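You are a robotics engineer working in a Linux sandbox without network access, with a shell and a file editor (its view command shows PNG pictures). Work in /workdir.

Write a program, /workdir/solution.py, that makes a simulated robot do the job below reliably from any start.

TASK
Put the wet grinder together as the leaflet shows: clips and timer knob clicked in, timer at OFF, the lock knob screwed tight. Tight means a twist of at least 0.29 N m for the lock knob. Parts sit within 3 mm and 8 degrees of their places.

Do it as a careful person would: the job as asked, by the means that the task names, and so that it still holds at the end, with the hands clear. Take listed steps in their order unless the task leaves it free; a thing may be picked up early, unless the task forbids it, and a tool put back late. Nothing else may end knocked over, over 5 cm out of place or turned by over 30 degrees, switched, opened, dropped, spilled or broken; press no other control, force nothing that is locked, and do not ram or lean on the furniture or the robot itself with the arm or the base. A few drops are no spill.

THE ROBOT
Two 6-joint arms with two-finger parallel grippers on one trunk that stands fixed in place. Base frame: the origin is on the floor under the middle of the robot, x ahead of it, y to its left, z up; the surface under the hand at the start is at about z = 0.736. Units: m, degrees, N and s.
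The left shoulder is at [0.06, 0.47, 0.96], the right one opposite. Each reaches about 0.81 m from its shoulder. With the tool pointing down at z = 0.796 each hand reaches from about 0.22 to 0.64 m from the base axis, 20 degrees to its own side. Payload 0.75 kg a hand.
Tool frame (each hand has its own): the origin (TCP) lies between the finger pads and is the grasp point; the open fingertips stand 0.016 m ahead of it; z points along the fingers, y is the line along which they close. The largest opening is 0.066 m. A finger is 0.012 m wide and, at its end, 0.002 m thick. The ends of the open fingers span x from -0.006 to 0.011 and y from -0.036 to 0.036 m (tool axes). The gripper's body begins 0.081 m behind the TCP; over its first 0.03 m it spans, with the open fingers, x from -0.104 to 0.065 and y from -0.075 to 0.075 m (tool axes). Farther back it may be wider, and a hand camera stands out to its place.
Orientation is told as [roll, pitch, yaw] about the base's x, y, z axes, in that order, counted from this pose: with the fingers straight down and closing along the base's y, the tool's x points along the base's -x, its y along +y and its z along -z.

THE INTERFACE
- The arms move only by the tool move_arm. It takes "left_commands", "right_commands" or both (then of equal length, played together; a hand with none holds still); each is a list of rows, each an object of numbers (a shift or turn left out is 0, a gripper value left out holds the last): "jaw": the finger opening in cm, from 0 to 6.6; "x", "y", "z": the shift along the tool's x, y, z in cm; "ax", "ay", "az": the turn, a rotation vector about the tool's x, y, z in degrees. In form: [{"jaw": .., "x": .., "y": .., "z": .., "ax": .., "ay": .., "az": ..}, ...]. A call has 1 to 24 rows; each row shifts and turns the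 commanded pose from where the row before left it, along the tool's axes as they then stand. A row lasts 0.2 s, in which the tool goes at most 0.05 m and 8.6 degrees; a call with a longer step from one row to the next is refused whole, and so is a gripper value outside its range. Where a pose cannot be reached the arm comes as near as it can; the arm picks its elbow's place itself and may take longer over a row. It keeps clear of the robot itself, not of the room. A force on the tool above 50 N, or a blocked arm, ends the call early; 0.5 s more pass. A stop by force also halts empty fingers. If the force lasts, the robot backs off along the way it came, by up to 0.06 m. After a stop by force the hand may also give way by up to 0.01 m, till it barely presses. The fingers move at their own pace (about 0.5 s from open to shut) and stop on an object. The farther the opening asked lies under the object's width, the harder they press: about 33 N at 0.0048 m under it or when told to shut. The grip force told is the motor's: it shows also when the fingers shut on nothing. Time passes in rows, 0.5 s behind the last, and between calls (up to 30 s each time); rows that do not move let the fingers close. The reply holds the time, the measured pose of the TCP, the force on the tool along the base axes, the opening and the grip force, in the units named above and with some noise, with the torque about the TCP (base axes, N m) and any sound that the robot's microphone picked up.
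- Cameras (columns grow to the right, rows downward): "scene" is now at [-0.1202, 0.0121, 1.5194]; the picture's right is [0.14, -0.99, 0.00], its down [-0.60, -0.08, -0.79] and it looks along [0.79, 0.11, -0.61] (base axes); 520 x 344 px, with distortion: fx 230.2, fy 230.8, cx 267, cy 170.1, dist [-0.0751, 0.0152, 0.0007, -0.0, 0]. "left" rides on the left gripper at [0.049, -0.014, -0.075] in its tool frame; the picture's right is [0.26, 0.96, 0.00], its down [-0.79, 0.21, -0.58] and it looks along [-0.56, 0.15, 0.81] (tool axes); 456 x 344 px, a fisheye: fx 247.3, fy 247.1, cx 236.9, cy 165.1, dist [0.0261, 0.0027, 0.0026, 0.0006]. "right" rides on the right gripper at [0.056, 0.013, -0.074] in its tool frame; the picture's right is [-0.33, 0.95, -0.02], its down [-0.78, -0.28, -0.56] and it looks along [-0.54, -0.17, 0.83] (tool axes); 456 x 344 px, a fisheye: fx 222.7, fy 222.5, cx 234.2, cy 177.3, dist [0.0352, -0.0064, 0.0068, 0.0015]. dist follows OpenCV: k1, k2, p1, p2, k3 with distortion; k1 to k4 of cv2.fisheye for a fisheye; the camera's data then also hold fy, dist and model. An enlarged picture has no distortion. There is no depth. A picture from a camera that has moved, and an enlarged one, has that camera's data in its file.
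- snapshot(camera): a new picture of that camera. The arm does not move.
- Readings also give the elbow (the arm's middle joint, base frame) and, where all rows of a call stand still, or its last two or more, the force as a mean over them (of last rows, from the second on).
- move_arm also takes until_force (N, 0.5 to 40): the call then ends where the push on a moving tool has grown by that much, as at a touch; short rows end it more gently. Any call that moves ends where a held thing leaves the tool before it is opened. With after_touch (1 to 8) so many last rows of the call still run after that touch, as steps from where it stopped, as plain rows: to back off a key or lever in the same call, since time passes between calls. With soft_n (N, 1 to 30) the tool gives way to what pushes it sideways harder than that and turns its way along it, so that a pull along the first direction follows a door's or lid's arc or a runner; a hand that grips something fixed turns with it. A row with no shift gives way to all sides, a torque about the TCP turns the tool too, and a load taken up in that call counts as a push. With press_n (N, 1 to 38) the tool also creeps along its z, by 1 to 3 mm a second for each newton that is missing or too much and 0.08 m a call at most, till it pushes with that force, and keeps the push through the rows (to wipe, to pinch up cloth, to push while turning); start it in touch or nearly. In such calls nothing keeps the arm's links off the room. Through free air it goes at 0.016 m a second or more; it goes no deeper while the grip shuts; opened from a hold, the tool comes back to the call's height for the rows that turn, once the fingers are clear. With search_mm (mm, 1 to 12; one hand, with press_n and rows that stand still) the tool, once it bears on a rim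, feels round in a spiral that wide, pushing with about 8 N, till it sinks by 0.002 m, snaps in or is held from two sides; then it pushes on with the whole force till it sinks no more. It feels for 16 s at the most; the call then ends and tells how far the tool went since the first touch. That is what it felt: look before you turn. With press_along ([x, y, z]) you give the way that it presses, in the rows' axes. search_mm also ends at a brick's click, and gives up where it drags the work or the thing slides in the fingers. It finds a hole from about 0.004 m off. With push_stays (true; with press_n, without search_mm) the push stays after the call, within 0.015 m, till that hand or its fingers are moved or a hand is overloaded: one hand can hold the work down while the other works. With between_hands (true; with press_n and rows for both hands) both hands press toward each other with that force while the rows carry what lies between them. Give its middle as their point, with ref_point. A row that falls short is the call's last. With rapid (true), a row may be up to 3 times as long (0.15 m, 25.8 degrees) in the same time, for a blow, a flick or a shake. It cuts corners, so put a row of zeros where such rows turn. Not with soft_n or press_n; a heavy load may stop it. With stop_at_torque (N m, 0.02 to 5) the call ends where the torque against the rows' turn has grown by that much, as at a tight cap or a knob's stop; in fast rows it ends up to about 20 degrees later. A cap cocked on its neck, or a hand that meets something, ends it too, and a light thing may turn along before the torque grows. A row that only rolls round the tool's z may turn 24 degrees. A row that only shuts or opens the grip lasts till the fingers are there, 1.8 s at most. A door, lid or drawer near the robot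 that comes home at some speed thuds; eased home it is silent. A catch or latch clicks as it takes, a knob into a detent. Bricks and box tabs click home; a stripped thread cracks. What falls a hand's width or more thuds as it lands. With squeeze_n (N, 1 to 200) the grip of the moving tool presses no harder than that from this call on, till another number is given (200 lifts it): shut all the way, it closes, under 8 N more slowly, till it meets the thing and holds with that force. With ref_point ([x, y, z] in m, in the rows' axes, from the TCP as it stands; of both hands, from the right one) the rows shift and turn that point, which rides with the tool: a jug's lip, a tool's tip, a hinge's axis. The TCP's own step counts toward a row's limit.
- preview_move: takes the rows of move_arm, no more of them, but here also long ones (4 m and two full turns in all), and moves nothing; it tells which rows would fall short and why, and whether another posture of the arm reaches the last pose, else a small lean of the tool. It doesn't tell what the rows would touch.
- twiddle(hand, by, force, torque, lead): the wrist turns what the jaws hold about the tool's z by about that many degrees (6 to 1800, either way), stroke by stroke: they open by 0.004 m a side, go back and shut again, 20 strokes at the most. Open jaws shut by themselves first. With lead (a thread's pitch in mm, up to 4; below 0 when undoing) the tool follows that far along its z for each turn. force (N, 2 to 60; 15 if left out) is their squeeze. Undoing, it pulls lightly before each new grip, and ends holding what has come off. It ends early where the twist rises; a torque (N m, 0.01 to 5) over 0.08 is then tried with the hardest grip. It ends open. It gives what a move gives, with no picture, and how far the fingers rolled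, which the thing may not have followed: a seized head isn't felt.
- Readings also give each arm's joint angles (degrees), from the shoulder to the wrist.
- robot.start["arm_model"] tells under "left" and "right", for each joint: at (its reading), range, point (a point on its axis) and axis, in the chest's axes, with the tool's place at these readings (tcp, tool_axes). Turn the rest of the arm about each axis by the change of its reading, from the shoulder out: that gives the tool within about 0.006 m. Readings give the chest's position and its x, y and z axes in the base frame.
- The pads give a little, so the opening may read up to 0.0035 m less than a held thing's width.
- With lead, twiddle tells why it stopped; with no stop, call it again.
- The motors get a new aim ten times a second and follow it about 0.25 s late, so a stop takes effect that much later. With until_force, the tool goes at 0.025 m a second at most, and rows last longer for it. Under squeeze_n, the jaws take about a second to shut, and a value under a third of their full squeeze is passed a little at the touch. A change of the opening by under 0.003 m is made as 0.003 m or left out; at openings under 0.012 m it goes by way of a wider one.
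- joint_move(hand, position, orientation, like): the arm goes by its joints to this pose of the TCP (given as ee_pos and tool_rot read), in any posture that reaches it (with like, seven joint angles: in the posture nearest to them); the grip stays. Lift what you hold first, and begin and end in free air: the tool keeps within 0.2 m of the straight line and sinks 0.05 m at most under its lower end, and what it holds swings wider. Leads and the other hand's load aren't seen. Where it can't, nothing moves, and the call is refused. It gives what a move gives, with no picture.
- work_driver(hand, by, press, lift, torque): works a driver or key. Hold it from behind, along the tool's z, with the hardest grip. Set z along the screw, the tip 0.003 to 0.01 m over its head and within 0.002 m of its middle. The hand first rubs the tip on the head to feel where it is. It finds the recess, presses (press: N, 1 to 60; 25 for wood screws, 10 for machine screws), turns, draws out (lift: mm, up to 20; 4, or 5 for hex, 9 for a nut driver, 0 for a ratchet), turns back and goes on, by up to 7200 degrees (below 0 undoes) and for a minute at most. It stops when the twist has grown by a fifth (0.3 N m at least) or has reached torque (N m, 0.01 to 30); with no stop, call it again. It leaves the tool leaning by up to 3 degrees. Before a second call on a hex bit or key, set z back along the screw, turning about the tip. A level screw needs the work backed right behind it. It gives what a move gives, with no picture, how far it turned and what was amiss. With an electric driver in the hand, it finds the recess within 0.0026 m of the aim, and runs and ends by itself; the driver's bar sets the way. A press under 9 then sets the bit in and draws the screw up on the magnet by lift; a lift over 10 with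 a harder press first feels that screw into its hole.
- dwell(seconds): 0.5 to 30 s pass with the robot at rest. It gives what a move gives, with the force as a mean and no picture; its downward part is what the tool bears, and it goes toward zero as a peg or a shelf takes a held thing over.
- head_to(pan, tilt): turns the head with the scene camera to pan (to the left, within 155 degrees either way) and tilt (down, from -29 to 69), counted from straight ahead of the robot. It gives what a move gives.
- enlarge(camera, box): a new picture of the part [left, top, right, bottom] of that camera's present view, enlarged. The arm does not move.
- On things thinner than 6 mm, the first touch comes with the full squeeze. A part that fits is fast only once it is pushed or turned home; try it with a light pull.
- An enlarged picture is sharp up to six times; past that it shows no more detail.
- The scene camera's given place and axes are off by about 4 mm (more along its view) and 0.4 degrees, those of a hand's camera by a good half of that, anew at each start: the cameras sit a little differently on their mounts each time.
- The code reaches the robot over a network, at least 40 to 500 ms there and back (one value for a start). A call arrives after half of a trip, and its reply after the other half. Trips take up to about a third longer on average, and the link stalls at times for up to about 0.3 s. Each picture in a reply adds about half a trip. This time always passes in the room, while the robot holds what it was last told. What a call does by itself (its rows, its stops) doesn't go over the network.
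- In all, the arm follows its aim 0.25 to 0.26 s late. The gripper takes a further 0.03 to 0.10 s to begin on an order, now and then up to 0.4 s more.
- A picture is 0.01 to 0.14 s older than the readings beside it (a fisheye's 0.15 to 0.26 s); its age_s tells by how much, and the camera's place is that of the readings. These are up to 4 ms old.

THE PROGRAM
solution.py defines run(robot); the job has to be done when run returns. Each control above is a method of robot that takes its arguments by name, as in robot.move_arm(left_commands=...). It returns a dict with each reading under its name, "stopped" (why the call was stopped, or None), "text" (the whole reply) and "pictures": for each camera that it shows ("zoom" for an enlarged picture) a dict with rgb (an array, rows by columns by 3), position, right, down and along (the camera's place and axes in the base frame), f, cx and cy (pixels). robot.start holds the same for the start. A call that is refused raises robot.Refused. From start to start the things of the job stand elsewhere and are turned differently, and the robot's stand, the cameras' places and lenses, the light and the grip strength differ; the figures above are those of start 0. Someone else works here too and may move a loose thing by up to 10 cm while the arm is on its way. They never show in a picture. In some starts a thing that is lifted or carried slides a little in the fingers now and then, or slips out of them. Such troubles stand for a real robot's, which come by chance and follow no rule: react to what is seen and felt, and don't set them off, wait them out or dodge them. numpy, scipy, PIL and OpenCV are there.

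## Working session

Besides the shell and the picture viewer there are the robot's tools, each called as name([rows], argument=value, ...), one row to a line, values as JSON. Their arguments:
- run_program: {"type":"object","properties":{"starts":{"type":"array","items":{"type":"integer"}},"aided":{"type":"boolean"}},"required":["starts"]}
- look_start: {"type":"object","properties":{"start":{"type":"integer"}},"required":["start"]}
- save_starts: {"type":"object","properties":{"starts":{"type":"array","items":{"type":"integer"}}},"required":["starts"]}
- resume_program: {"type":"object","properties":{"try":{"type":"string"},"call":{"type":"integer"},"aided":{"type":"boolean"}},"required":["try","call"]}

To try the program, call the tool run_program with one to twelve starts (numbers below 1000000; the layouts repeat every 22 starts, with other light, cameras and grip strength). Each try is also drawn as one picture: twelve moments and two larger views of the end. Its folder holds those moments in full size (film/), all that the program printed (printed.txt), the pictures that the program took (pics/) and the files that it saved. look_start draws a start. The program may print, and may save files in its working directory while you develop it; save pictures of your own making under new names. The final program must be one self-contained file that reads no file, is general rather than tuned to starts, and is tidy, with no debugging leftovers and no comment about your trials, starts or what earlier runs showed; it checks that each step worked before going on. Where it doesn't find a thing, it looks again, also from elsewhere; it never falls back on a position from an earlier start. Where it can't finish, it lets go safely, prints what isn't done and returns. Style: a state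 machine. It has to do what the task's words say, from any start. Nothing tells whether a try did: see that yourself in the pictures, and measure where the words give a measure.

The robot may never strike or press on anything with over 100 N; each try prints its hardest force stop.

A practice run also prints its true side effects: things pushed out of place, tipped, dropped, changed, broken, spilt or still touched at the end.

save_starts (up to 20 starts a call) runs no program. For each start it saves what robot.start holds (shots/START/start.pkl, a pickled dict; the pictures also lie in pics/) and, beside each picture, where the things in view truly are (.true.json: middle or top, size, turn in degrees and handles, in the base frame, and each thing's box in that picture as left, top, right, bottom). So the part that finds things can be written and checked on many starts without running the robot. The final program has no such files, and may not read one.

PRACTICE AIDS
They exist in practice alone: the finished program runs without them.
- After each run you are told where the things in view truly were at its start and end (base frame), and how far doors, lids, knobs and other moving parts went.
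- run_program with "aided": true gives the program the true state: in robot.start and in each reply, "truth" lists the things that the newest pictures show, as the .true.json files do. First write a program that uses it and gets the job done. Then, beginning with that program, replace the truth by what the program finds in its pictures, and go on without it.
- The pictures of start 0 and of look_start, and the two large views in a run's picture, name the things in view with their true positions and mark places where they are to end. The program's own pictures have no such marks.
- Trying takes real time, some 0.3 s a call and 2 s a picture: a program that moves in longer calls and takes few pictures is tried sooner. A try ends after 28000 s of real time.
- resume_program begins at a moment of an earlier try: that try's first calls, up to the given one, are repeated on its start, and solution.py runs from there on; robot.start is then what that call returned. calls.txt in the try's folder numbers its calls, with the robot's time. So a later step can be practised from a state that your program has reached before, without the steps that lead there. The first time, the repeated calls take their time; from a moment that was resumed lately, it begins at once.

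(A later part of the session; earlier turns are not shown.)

View /tmp/m.png

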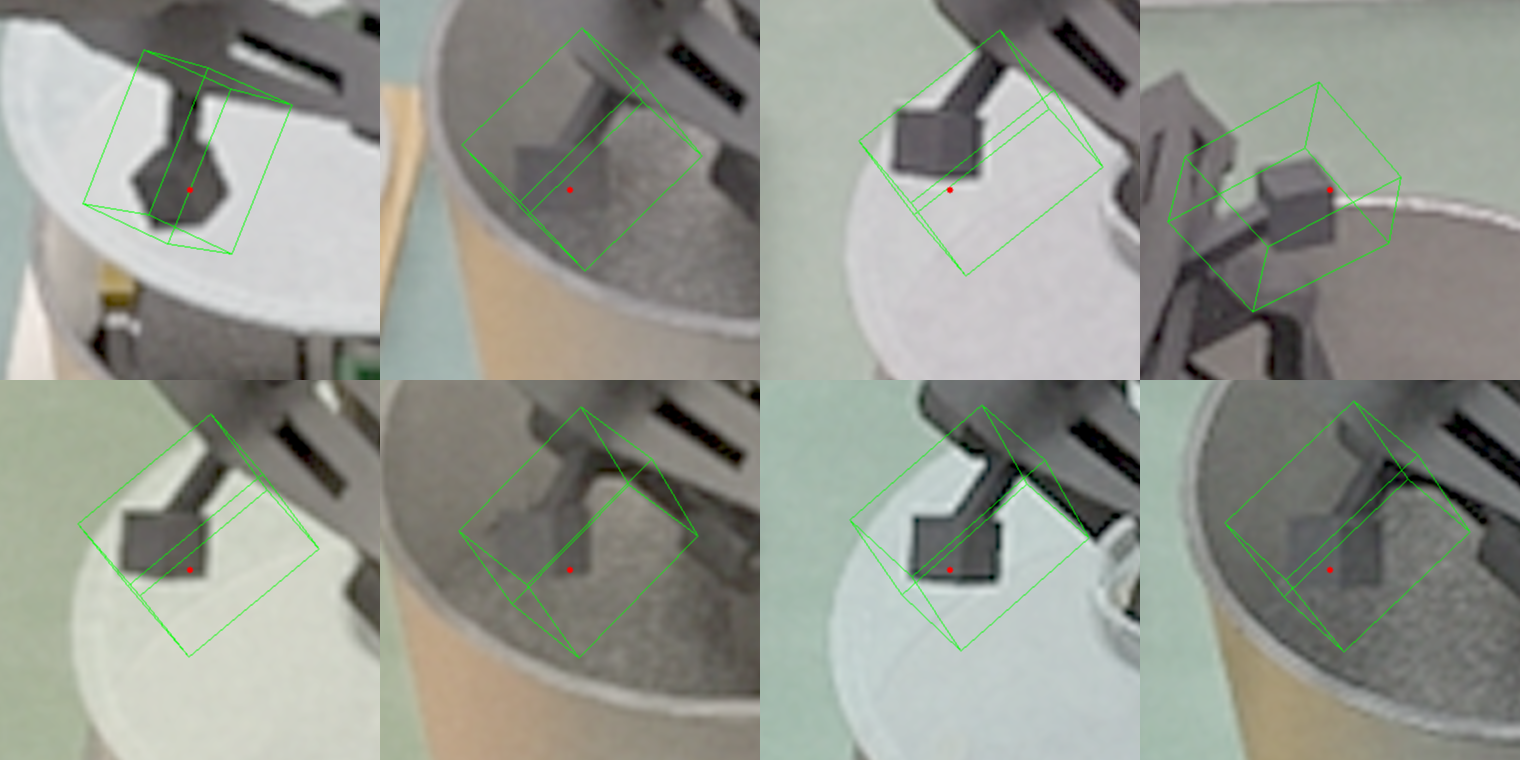

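```bash
cd /workdir && cat src/70_job*
```

```text
# ---------------------------------------------------------------- the job

PATIENCE = 10  # setbacks allowed for one part
TIGHT = 0.29  # N m: the twist that the lock knob needs
IDLE = 0.28  # N m: the twist that the joints' friction alone shows
FULL_SQUEEZE = 200


def note(*words):
    pass


class Job:
    """A state machine: each state is a method that does one step, checks it and returns the next state."""

    def __init__(self, robot):
        self.robot = robot
        self.belief = Belief()
        self.arms = [Arm(robot, side, self.belief) for side in ("left", "right")]
        self.scene = Scene(robot, self.belief, self.arms)
        self.planner = Planner(self.scene)
        self.todo = self.scene.parts[1:]
        self.stage = self.survey  # the state from which the work is taken up again after a setback
        self.arm = self.plan = None
        self.bearing = None  # the pose of the hand that was chosen for setting the held part down
        self.spin = 0.0  # the turn that the cradle or the lock knob is to get
        self.setbacks = self.rounds = self.presses = self.pulls = 0

    @property
    def part(self):
        return self.todo[0]

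    def run(self, state=None):
        state = state or self.survey
        while state and self.setbacks < PATIENCE + 7:
            try:
                state = self.step(state)
            except (Trouble, self.robot.Refused) as trouble:
                print(trouble)
                self.setbacks += 1
                state = self.recover if self.setbacks < PATIENCE + 4 else self.give_up
        print("Not put on: " + ", ".join(part.name for part in self.todo) if self.todo else "The grinder is put together.")

    def step(self, state):
        return state()

    # moves and looks that several states use

    @staticmethod
    def home(arm):
        return tool_pose((0.25, arm.sign * 0.44, 1.08), 0, 0)

    def nearer(self, point):
        return self.arms[int(point[1] < self.scene.base.at[1])]

    def use(self, arm):
        """Only one arm is over the table at a time."""
        if self.arm not in (None, arm):
            self.travel(self.home(self.arm))
            self.arm.jump(self.arm.joints(self.home(self.arm)))
        self.arm = arm

    def travel(self, goal, jaw=None):
        way = self.planner.route(self.arm, goal)
        self.arm.follow(np.vstack([way, way[-1:]]), jaw=jaw, jaw_row=len(way) // 2)

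    def rise(self, by=HOVER, **how):
        self.arm.slide(self.arm.above(self.arm.hand.world, by), **how)

    def look(self, *lead, view=None):
        """Looks from the working hand; tells whether the first of the given parts is where it was expected."""
        amiss = self.scene.look(self.arm, lead, view)
        return not any((self.scene.base if part.done else part) in amiss for part in lead[:1])

    def peer(self, target, distance, turn=0, tilt=5, spin=0):
        """Turns the working hand's camera on a place; tells whether the arm could."""
        arm, camera = self.arm, self.arm.camera.T
        R = tool_pose(target, heading_of(target - arm.root[:3, 3]) + turn * DEG, tilt * DEG)[:3, :3] @ rot_z(spin * DEG)
        goal = arm.leaned(pose(target - R @ (camera[:3, 3] + distance * camera[:3, 2]), R), 35 * DEG)
        free = leeway(arm.joints(goal)) > 0 and crowding(arm, goal, WIDEST, self.scene.obstacles()) == 0
        if free:
            self.travel(goal, jaw=WIDEST)
        return free

    def miss(self, goal):
        """Where the fingertips are against where a pose would have them."""
        return apply(self.arm.hand.world, FINGERTIP) - apply(goal, FINGERTIP)

    def settle(self, goal, tolerance=1.3 * MM, tries=3):
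        for _ in range(tries):
            aim = self.arm.spared(goal)
            turn = np.linalg.norm(difference(aim, self.arm.hand.world)[3:])
            if np.linalg.norm(self.miss(aim) * [1, 1, 0.5]) < tolerance and turn < DEG:
                return
            self.correct(aim)

    def correct(self, goal):
        self.travel(goal) if self.arm.load > LIGHT else self.arm.slide(goal)

    def jolt(self):
        """After a touch, the base may have slid, and the cradle turned if the hand is near it."""
        self.belief.loosen(self.scene.base, spread((1, 1, 0), (0, 0, 0.4)))
        if self.scene.cradle.done and np.linalg.norm((self.arm.hand.at - self.scene.base.at) * FLAT) < 0.095:
            self.belief.loosen(self.scene.cradle, spread((0.3, 0.3, 0), (0.3, 0.3, 5)))

    def close_on(self, plan, squeeze=FULL_SQUEEZE):
        """Comes down on a part from above, after a last look, and shuts the fingers on it."""
        self.use(plan.arm)
        arm, part = plan.arm, plan.part
        clear = apply(part.world, part.cloud())[:, 2].max() + 12 * MM - apply(plan.hand, FINGERTIP)[2]
        for height in sorted({max(clear, HOVER), np.clip(clear, HOVER, 50 * MM)}, reverse=True):
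            self.travel(plan.over(height), jaw=plan.width + PICK_GAP)
            if not self.scene.inspect(arm, part):
                part.lose()
                raise Trouble(f"the {part.name} is not where it was")
            if (np.abs(difference(part.world @ plan.grip, plan.hand)) > spread(30, (8, 8, 25))).any():
                raise Trouble(f"the {part.name} lies another way")
        self.settle(plan.over(HOVER), 4 * MM, 1)
        arm.slide(plan.over(0.5 * MM))
        self.grasp(plan, squeeze)

    def grasp(self, plan, squeeze):
        arm, part, goal = plan.arm, plan.part, plan.over(0)
        self.settle(goal, 1.5 * MM, 2)
        note("at grip", self.miss(goal) / MM)
        if np.linalg.norm(self.miss(goal)) < 4.5 * MM:
            arm.set_jaw(0, squeeze_n=squeeze)
            note("width", arm.width / MM, plan.width / MM)
            if -5 * MM < arm.width - plan.width < 3 * MM:
                return
        part.lose()
        raise Trouble(f"the fingers did not get hold of the {part.name}")

    def check_held(self):
        if abs(self.arm.width - self.plan.width) > 6 * MM:
            self.arm.held, self.stage = None, self.choose
            self.part.lose()
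            raise Trouble(f"the {self.part.name} has slipped out of the fingers")

    def look_at_held(self):
        """Sees where the grinder stands and how the part lies in the fingers; tells whether that could be made out."""
        arm, part, scene = self.arm, self.part, self.scene
        self.check_held()
        eye, lead = scene.eyes[arm], (part, part.seat.parent)
        view = eye.whole()
        self.belief.loosen(arm.grip, spread((1.2, 0.2, 1.2), (1, 1 if part.name == "clip" else 4, 1)))
        amiss = scene.look(arm, lead, view)
        if part in amiss:
            self.belief.loosen(arm.grip, spread((5, 0.3, 5), (4, 15, 4)))
        if scene.base in amiss:
            scene.check_base()
        if part in amiss or scene.base in amiss:
            amiss = scene.look(arm, lead, view)
        if part.name == "clip" and part not in amiss:
            self.belief.loosen(arm.grip, spread((0.5, 0.1, 0.5), (0.3, 2, 0.3)))
            self.look(part, view=eye.close_up(part.middle, 0.035))
        return part not in amiss

    def destination(self):
        """The held part's seat, a little aside after a failed try. A clip is to lean on its stone and not away."""
        part = self.part
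        lean = pose((-0.5 * MM, 0, 0)) @ about(0.012 * UP, rot_y(-3 * DEG)) if part.name == "clip" else np.eye(4)
        return shifted(part.seat.world @ lean, 0.9 * MM * rot_z(2.4 * self.setbacks)[0] * (self.setbacks > 1))

    def placing(self, where):
        """The hand's pose, with the least turn from the chosen one, that brings the held part to a pose."""
        poses = where @ self.part.sized(self.part.kind.alike) @ self.arm.hand.seen_from(self.part)
        return poses[np.argmax((poses[:, :3, :3] * self.bearing[:3, :3]).sum((1, 2)))]

    def let_go(self, place):
        """Leaves the held part at a place and looks whether it stays there."""
        arm, part = self.arm, self.part
        play, proud = (1.5, part.kind.proud) if place is part.seat else (20, 0)
        offset = np.clip(part.offset(place), -spread((play, play, 0), (0, 0, 180)), spread((play, play, proud), (0, 0, 180)))
        doubt = spread((1.5, 0.5, 0.7), 1) if part.name == "clip" and proud else spread((1.5, 1.5, 0.2 + proud / 5), (0.5, 0.5, 2))
        self.belief.put(part, place.parent, nudged(place.T, offset), doubt)
        if part.mass < HEAVY:
            arm.relax()
        arm.held, self.stage = None, self.choose
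        arm.follow(arm.q[None], jaw=self.plan.width + RELEASE_GAP, free=False)
        self.jolt()
        for _ in range(2):
            self.rise()
            if self.scene.inspect(arm, part, place.parent):
                return
        part.lose()

    def lower(self, goal, room, step):
        """Lowers the held part to a pose, wiggling it where it catches; tells whether it got there."""
        arm, ring = self.arm, Round.spokes(1, 0.8)
        for attempt in range(3):
            if attempt:
                touching, radius = shifted(goal, (self.miss(goal)[2] - MM) * UP), (0.7 + min(arm.load, 0.5)) * MM * attempt
                arm.push(np.array([arm.joints(arm.swayed(touching, radius * way)) for way in ring]),
                         attempt * ring * (arm.load < LIGHT) - UP)
            arm.push(arm.line(shifted(goal, -2 * MM * UP), step), -2 * UP)
            note("insert", attempt, self.miss(goal) / MM, arm.force)
            if self.miss(goal)[2] < room:
                return True
        return False

    def skew(self):
        """How far the cradle is turned from where the leaflet shows it."""
        return self.scene.cradle.offset(self.scene.cradle.seat)[5]

    def swing(self, start, angle):
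        """Postures that take the hand from a pose round the shaft."""
        hub = self.scene.base.point(SHAFT_TIP * MM * UP)
        shares = eased(int(abs(angle) / (7 * DEG)) + 3)
        return np.array([self.arm.joints(about(hub, rot_z(share * angle)) @ start) for share in shares])

    def press(self, goal):
        """Presses down harder and harder till something snaps."""
        arm, before = self.arm, 4
        for force in (14, 21, 27, 32, 37, 42, 46):
            q = arm.joints(shifted(goal, self.miss(goal)[2] * UP))
            arm.push(np.array([q, q]), np.outer([(before + force) / 2, force], -UP))
            note("press", force, self.miss(goal) / MM, arm.force)
            before = force
            if arm.snapped or arm.aim is None or np.linalg.norm(arm.force) > 44 or np.linalg.norm(self.miss(goal)) > 9 * MM:
                break
        self.part.fast = arm.snapped
        arm.relax()

    # states: getting ready

    def survey(self):
        for arm in self.arms:
            self.scene.calibrate_camera(arm)
            arm.jump(arm.joints(self.home(arm)))
        self.scene.survey()
        self.planner.uneven = [stone.at for stone in self.scene.named("stone")]
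        return self.calibrate

    def calibrate(self):
        """Learns how each hand truly stands against its readings from looks at the things on the table."""
        scene, self.stage = self.scene, self.calibrate
        for arm in self.arms:
            self.use(arm)
            near = np.mean([p.at for p in scene.known(scene.base) if arm.sign * p.at[1] > 0] or [scene.sides[arm]], axis=0)
            top = scene.base.point(BASE_TOP * MM * UP) if scene.base.found else scene.sides[arm] * [1, 0, 1.1]
            for view in ((near, 0.33, 0, -10), (near, 0.3, 50, 20, 70), (near, 0.3, -50, 20, -70), (top, 0.32, 0, 10)):
                if self.peer(*view):
                    self.look()
        return self.pull_base if scene.base.found else self.finish

    def pull_base(self):
        """Draws the base by its shaft toward the table's edge, where the hands can reach down into the drum."""
        base, self.stage = self.scene.base, self.pull_base
        shift = self.planner.base_shift(0.012 * (self.pulls > 0)) if self.pulls < 6 else None
        plan = shift is not None and self.planner.pulling(shift, self.arm)
        if not plan:
            self.setbacks, self.stage = 0, self.choose
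            return self.choose
        self.pulls += 1
        self.close_on(plan)
        arm, before = self.arm, base.at
        self.tow(plan, shift)
        arm.set_jaw(plan.width + 2 * PICK_GAP)
        self.jolt()
        arm.slide(shifted(arm.hand.world, 0.02 * UP - 0.07 * arm.hand.world[:3, 2]), 25 * MM)
        if not self.look(base):
            raise Trouble("the base has not followed the hand")
        self.pulls += 3 * (np.linalg.norm(base.at - before) < 10 * MM)
        return self.pull_base

    def tow(self, plan, shift):
        """Draws the base step by step; where it lags behind, harder and with a little lift."""
        arm, base, reach, extra = self.arm, self.scene.base, 25 * MM, np.zeros(3)
        for k in range(7):
            step = shift * min(1, reach / np.linalg.norm(shift))
            before, way = arm.tip(arm.hand.world), self.planner.towing(arm, step)
            if len(way) < 4:
                return
            arm.push(way, 12 * unit(step) + extra + max(extra @ unit(step), 0) * UP, gentle=True)
            note("force", arm.force, arm.q / DEG)
            arm.relax()
            after, lost = arm.tip(arm.hand.world), arm.width < plan.width - 5 * MM
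            moved, lag = (after - before) * FLAT, (arm.tip(arm.pose_at(way[-1])) - after) * FLAT
            reach, extra = 25 * MM + np.linalg.norm(moved), np.clip(extra + 0.35 * lag / MM, -6, 6)
            base.T = shifted(base.T, moved / (1 + lost))
            self.belief.loosen(base, spread([4, 4, 0] + lost * np.abs(moved) / (3 * MM), (0, 0, 4)))
            self.look(base)
            note("pulled", arm.side, step / MM, moved / MM, extra, yaw_of(base.world) / DEG)
            shift = self.planner.base_shift(0.008)
            if shift is None or lost or k and np.linalg.norm(moved) < 3 * MM:
                return

    # states: one part after the other

    def choose(self):
        """Decides what the next part of the leaflet needs."""
        self.rounds, self.stage = self.rounds + 1, self.choose
        if not self.todo or self.rounds > 3 * PATIENCE or self.setbacks > PATIENCE:
            return self.finish
        part = self.part
        if not part.found:
            return self.find
        if part.seated() and self.presses < 2:
            return {"clip": self.click, "timer knob": self.click, "lock knob": self.screw}.get(part.name, self.tick_off)
        if part.name == "sleeve" and abs(self.skew()) > 4 * DEG:
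            self.spin = -self.skew()
            return self.turn_cradle
        taken = [other.seat.T for other in self.scene.named(part.name) if other.done]
        plans = []
        for T in part.sized(part.kind.seats):
            if not any(np.allclose(T, other, atol=0.01) for other in taken):
                part.seat = Frame(T, self.scene.named(part.kind.on)[0])
                plans.append(self.planner.plan(part))
        self.plan = plan = min(plans, key=lambda plan: plan.cost)
        if plan.cost > 40 * (1 + self.setbacks):
            return self.examine
        part.seat, self.spin = plan.seat, plan.spin
        note("plan", part.name, plan.arm.side, plan.cost, 180 - tilt_of(plan.hand) / DEG, plan.stopover is not None, plan.spin / DEG)
        return self.turn_cradle if plan.spin else self.pick

    def look_round(self):
        """Looks from the head, with the hands out of the way, for all that is missing."""
        scene = self.scene
        self.use(None)
        scene.check_base()
        scene.search(scene.head, scene.overview(), scene.parts)
        return self.choose

    def find(self):
        """Looks for the missing part, first from the head and then from the hands."""
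        scene, part = self.scene, self.part
        self.look_round()
        for k, target in enumerate(scene.hiding_places(part)):
            if part.found:
                break
            self.use(self.nearer(target))
            if self.peer(target, 0.32, 40 * ((k + self.setbacks) % 3 - 1), 10):
                view = scene.eyes[self.arm].whole()
                self.look(view=view)
                scene.search(scene.eyes[self.arm], view, [part])
        if not part.found:
            raise Trouble(f"the {part.name} is not to be seen")
        return self.choose

    def examine(self):
        """Takes closer looks at a part that seems to lie where no hand can take it well."""
        part = self.part
        self.use(self.nearer(part.at))
        for turn in (-40, 40):
            if part.found and self.peer(part.at, 0.22, turn, 15) and not self.scene.inspect(self.arm, part):
                part.lose()
        raise Trouble(f"no good hold brings the {part.name} to its place")

    def turn_cradle(self):
        """Turns the cradle by its hub."""
        cradle = self.scene.cradle
        plan = self.planner.stroke(cradle, self.spin, self.arm)
        note("stroke", plan.arm.side, self.spin / DEG, plan.spin / DEG, 180 - tilt_of(plan.hand) / DEG)
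        self.close_on(plan)
        arm = self.arm
        before = arm.hand.world
        arm.push(self.swing(plan.over(0), plan.spin + np.sign(plan.spin) * DEG), 0)
        cradle.T = cradle.T @ pose(R=rot_z(yaw_of(arm.hand.world @ inverse(before))))
        arm.set_jaw(plan.width + PICK_GAP)
        self.rise()
        self.jolt()
        self.look(cradle)
        note("turned", self.skew() / DEG)
        return self.choose

    def pick(self):
        plan, part = self.plan, self.part
        self.planner.failed.append(plan)
        self.close_on(plan)
        self.planner.failed.remove(plan)
        arm = self.arm
        planned = part.seen_from(arm.hand) @ plan.grip
        slid = pose((apply(planned, FINGERTIP) - FINGERTIP) * [1, 0, 1], rot_y(difference(planned, np.eye(4))[4]))
        self.belief.put(arm.grip, arm.hand, pose(FINGERTIP), spread((1, 0.4, 1), 1.5))
        self.belief.put(part, arm.grip, slid @ pose(-FINGERTIP) @ inverse(plan.grip), spread(0, 0))
        arm.held, arm.spent, arm.snapped = part, part.name == "stone", False
        part.handled, part.fast, part.last_seen = True, False, []
        plan.hand, self.presses, self.stage = arm.hand.world, 0, self.carry
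        self.rise(free=arm.load < LIGHT)
        self.check_held()
        return self.carry

    def carry(self):
        arm, part = self.arm, self.part
        if self.plan.stopover is not None:
            return self.set_aside
        self.bearing = self.planner.placing(arm, part.seat.world, part.entry + 7 * MM)
        if self.bearing is None:
            return self.put_back
        if part.name == "lock knob":
            _, self.bearing, self.spin = self.planner.arc(arm, self.bearing, part.seat.at, -np.pi)
        goal = arm.above(self.bearing, self.planner.rise(part))
        self.travel(arm.leaning(arm.tip(goal), 1.5 * DEG * arm.load) @ goal)
        return self.align

    def set_aside(self):
        """Lays the part down where it can be taken in a better hold or by the other hand."""
        arm, scene, where = self.arm, self.scene, self.plan.stopover
        self.bearing = self.planner.placing(arm, where, HOVER)
        if self.bearing is None:
            return self.put_back
        self.travel(arm.above(self.bearing, 20 * MM))
        self.look_at_held()
        arm.push(arm.line(shifted(self.placing(where), -1.5 * MM * UP), 6 * MM), -UP)
        support = scene.base if where[2, 3] > scene.base.at[2] + 0.06 else scene.table
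        self.let_go(Frame(inverse(support.world) @ where, support))
        return self.choose

    def align(self):
        """Brings the held part exactly over its seat."""
        arm, part, self.stage = self.arm, self.part, self.align
        self.belief.loosen(self.scene.base, spread((0.3, 0.3, 0.1), (0, 0, 0.2)))
        if part.shape.reach > 0.12:
            self.scene.check_base()
        for _ in range(4):
            if not self.look_at_held() or self.planner.placing(arm, part.seat.world, 0) is None:
                return self.put_back
            goal = arm.above(self.placing(self.destination()), part.entry + 7 * MM)
            twist = difference(goal, arm.hand.world)
            note("align", twist / spread(1, 1), difference(self.arm.grip.T, pose(FINGERTIP)) / spread(1, 1))
            if (np.abs(twist) < spread((4, 4, 12), 4.5)).all():
                break
            self.correct(arm.spared(goal))
        self.settle(goal, (1 + 0.5 * arm.load) * MM)
        return self.start_thread if part.name == "lock knob" else self.insert

    def insert(self):
        """Lowers the part into its seat. One that is well on its way and nearly there may slide the rest by itself."""
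        arm, part = self.arm, self.part
        goal, long = self.placing(self.destination()), part.entry > 40 * MM
        short = stop_short(arm, goal, arm.width + RELEASE_GAP, self.scene.obstacles(part), part.kind.slack)[1]
        bite = (26 if long else 11) * MM
        begun = part.entry < 20 * MM or self.lower(arm.above(goal, part.entry - bite), 0.4 * bite, 4 * MM)
        down = begun and self.lower(shifted(goal, short * UP), 4 * MM, (5 + 4 * long) * MM)
        if not down and self.miss(goal)[2] > min(part.entry - 14 * MM, 0.05 + arm.load):
            arm.push(arm.line(arm.spared(arm.above(goal, part.entry + 7 * MM)), 6 * MM), 0)
            raise Trouble(f"the {part.name} does not go into its place")
        if part.name == "timer knob":
            self.press(goal)
        return self.release

    def start_thread(self):
        """Sets the lock knob on the shaft and gives it a first turn, in which it finds the thread."""
        arm, part = self.arm, self.part
        goal = shifted(self.placing(self.destination()), (part.entry - 3 * MM) * UP)
        arm.push(arm.line(goal, 4 * MM), -4 * UP)
        arm.push(self.swing(goal, self.spin), -3 * UP)
        self.jolt()
        self.look_at_held()
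        note("thread", part.offset(part.seat) / spread(1, 1))
        if part.offset(part.seat)[2] > part.entry - 2.2 * MM:
            self.rise(15 * MM)
            raise Trouble("the lock knob does not find the thread")
        return self.release

    def release(self):
        part = self.part
        self.let_go(part.seat)
        part.fast = self.arm.snapped
        note("seated", part.name, part.found, part.offset(part.seat) / spread(1, 1))
        return self.choose

    def click(self):
        """Presses a clip or the timer knob home with the shut fingertips."""
        part = self.part
        if part.fast:
            return self.tick_off
        plan = self.planner.pressing(part, self.arm)
        if plan.spin:
            self.spin = plan.spin
            return self.turn_cradle
        self.use(plan.arm)
        arm = self.arm
        arm.snapped, self.presses = False, self.presses + 1
        self.travel(plan.over(10 * MM), jaw=0)
        self.settle(plan.over(10 * MM))
        arm.push(arm.line(plan.over(-5 * MM), 5 * MM), -4 * UP)
        self.press(plan.over(-3 * MM))
        self.rise(jaw=0.04, jaw_row=2, free=False)
        self.jolt()
        self.belief.loosen(part, spread(1, 1))
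        if not (self.look(part, part.seat.parent) or part.fast):
            part.lose()
        note("clicked", part.fast, part.found, part.offset(part.seat) / spread(1, 1))
        return self.tick_off if part.fast and part.name == "clip" else self.choose

    def screw(self):
        """Turns the lock knob, stroke by stroke, till it is down on the washer and the twist has risen.

        The fingers act as a slipping clutch: they squeeze only as hard as that twist needs, which spares the thread.
        """
        part, squeeze, idle = self.part, 18 + 6 * self.setbacks, [IDLE]
        plan = self.planner.stroke(part, -2 * np.pi, self.arm)
        self.close_on(plan, squeeze)
        arm = self.arm
        for _ in range(int(9 * 2 * np.pi / abs(plan.spin))):
            start = plan.over(0)
            arm.push(self.swing(start, plan.spin), -3 * UP * (len(idle) < 3))
            twist = arm.torque[2] - np.median(idle)
            turned = wrap(yaw_of(arm.hand.world @ inverse(start)) - plan.spin / 2) + plan.spin / 2
            if twist > 0.12:
                squeeze = min(1.3 * squeeze, FULL_SQUEEZE)
            else:
                idle.append(arm.torque[2])
            arm.set_jaw(plan.width + PICK_GAP)
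            self.jolt()
            self.belief.loosen(part, spread((0, 0, 1), 0))
            if not self.look(part):
                raise Trouble("the lock knob is not on the shaft")
            note("screw", turned / DEG, twist, np.median(idle), squeeze, part.offset(part.seat)[2] / MM)
            if twist > TIGHT * (1.2 if self.setbacks else 1.4) and part.offset(part.seat)[2] < 1.5 * MM:
                return self.tick_off
            arm.follow(self.swing(about(part.at, rot_z(turned)) @ plan.over(0), -turned))
            self.grasp(plan, squeeze)
        raise Trouble("the lock knob does not get tight")

    def tick_off(self):
        part = self.todo.pop(0)
        part.done = True
        self.belief.put(part, part.seat.parent, nudged(part.seat.T, part.offset(part.seat) * [1, 1, 0, 0, 0, 1]),
                        spread((0.5, 0.5, 0.3), (0.3, 0.3, 1)))
        self.setbacks = self.rounds = self.presses = 0
        return self.look_round if part is self.scene.drum and self.scene.known() != self.scene.parts else self.choose

    # states: after a setback, and at the end

    def recover(self):
        arm = self.arm
        if arm and arm.held:
            self.check_held()
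            arm.spent = arm.load > LIGHT
            self.scene.check_base()
            self.jolt()
            return self.stage if self.setbacks % 5 and self.setbacks < PATIENCE else self.put_back
        if arm:
            arm.set_jaw(min(arm.width + RELEASE_GAP, WIDEST))
            self.use(None)
        if self.scene.base.found:
            self.scene.check_base()
        return self.stage

    def put_back(self):
        """Sets the held part down on a free place, or else where it was taken."""
        arm, part, table, self.stage = self.arm, self.part, self.scene.table, self.put_back
        self.plan.stopover = self.planner.resting_place(arm)
        if self.plan.stopover is not None:
            return self.set_aside
        self.travel(arm.above(self.plan.hand, 20 * MM))
        arm.push(arm.line(self.plan.hand, 5 * MM), -UP)
        self.let_go(Frame(part.seen_from(table), table))
        return self.choose

    def give_up(self):
        """Lowers what is still held onto whatever is under it and opens the fingers."""
        arm = self.arm
        if arm and arm.held:
            points, obstacles = apply(arm.held.world, arm.held.cloud()), self.scene.obstacles(arm.held)
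            drop = next(z for z in np.arange(0, 1, 2 * MM) if distances(points - z * UP, obstacles, 2 * MM).min() < MM)
            arm.push(arm.line(shifted(arm.hand.world, -drop * UP), 8 * MM), 0)
            arm.held = None
            arm.set_jaw(arm.width + RELEASE_GAP)
        return self.finish

    def finish(self):
        self.use(None)


def run(robot):
    Job(robot).run()
```

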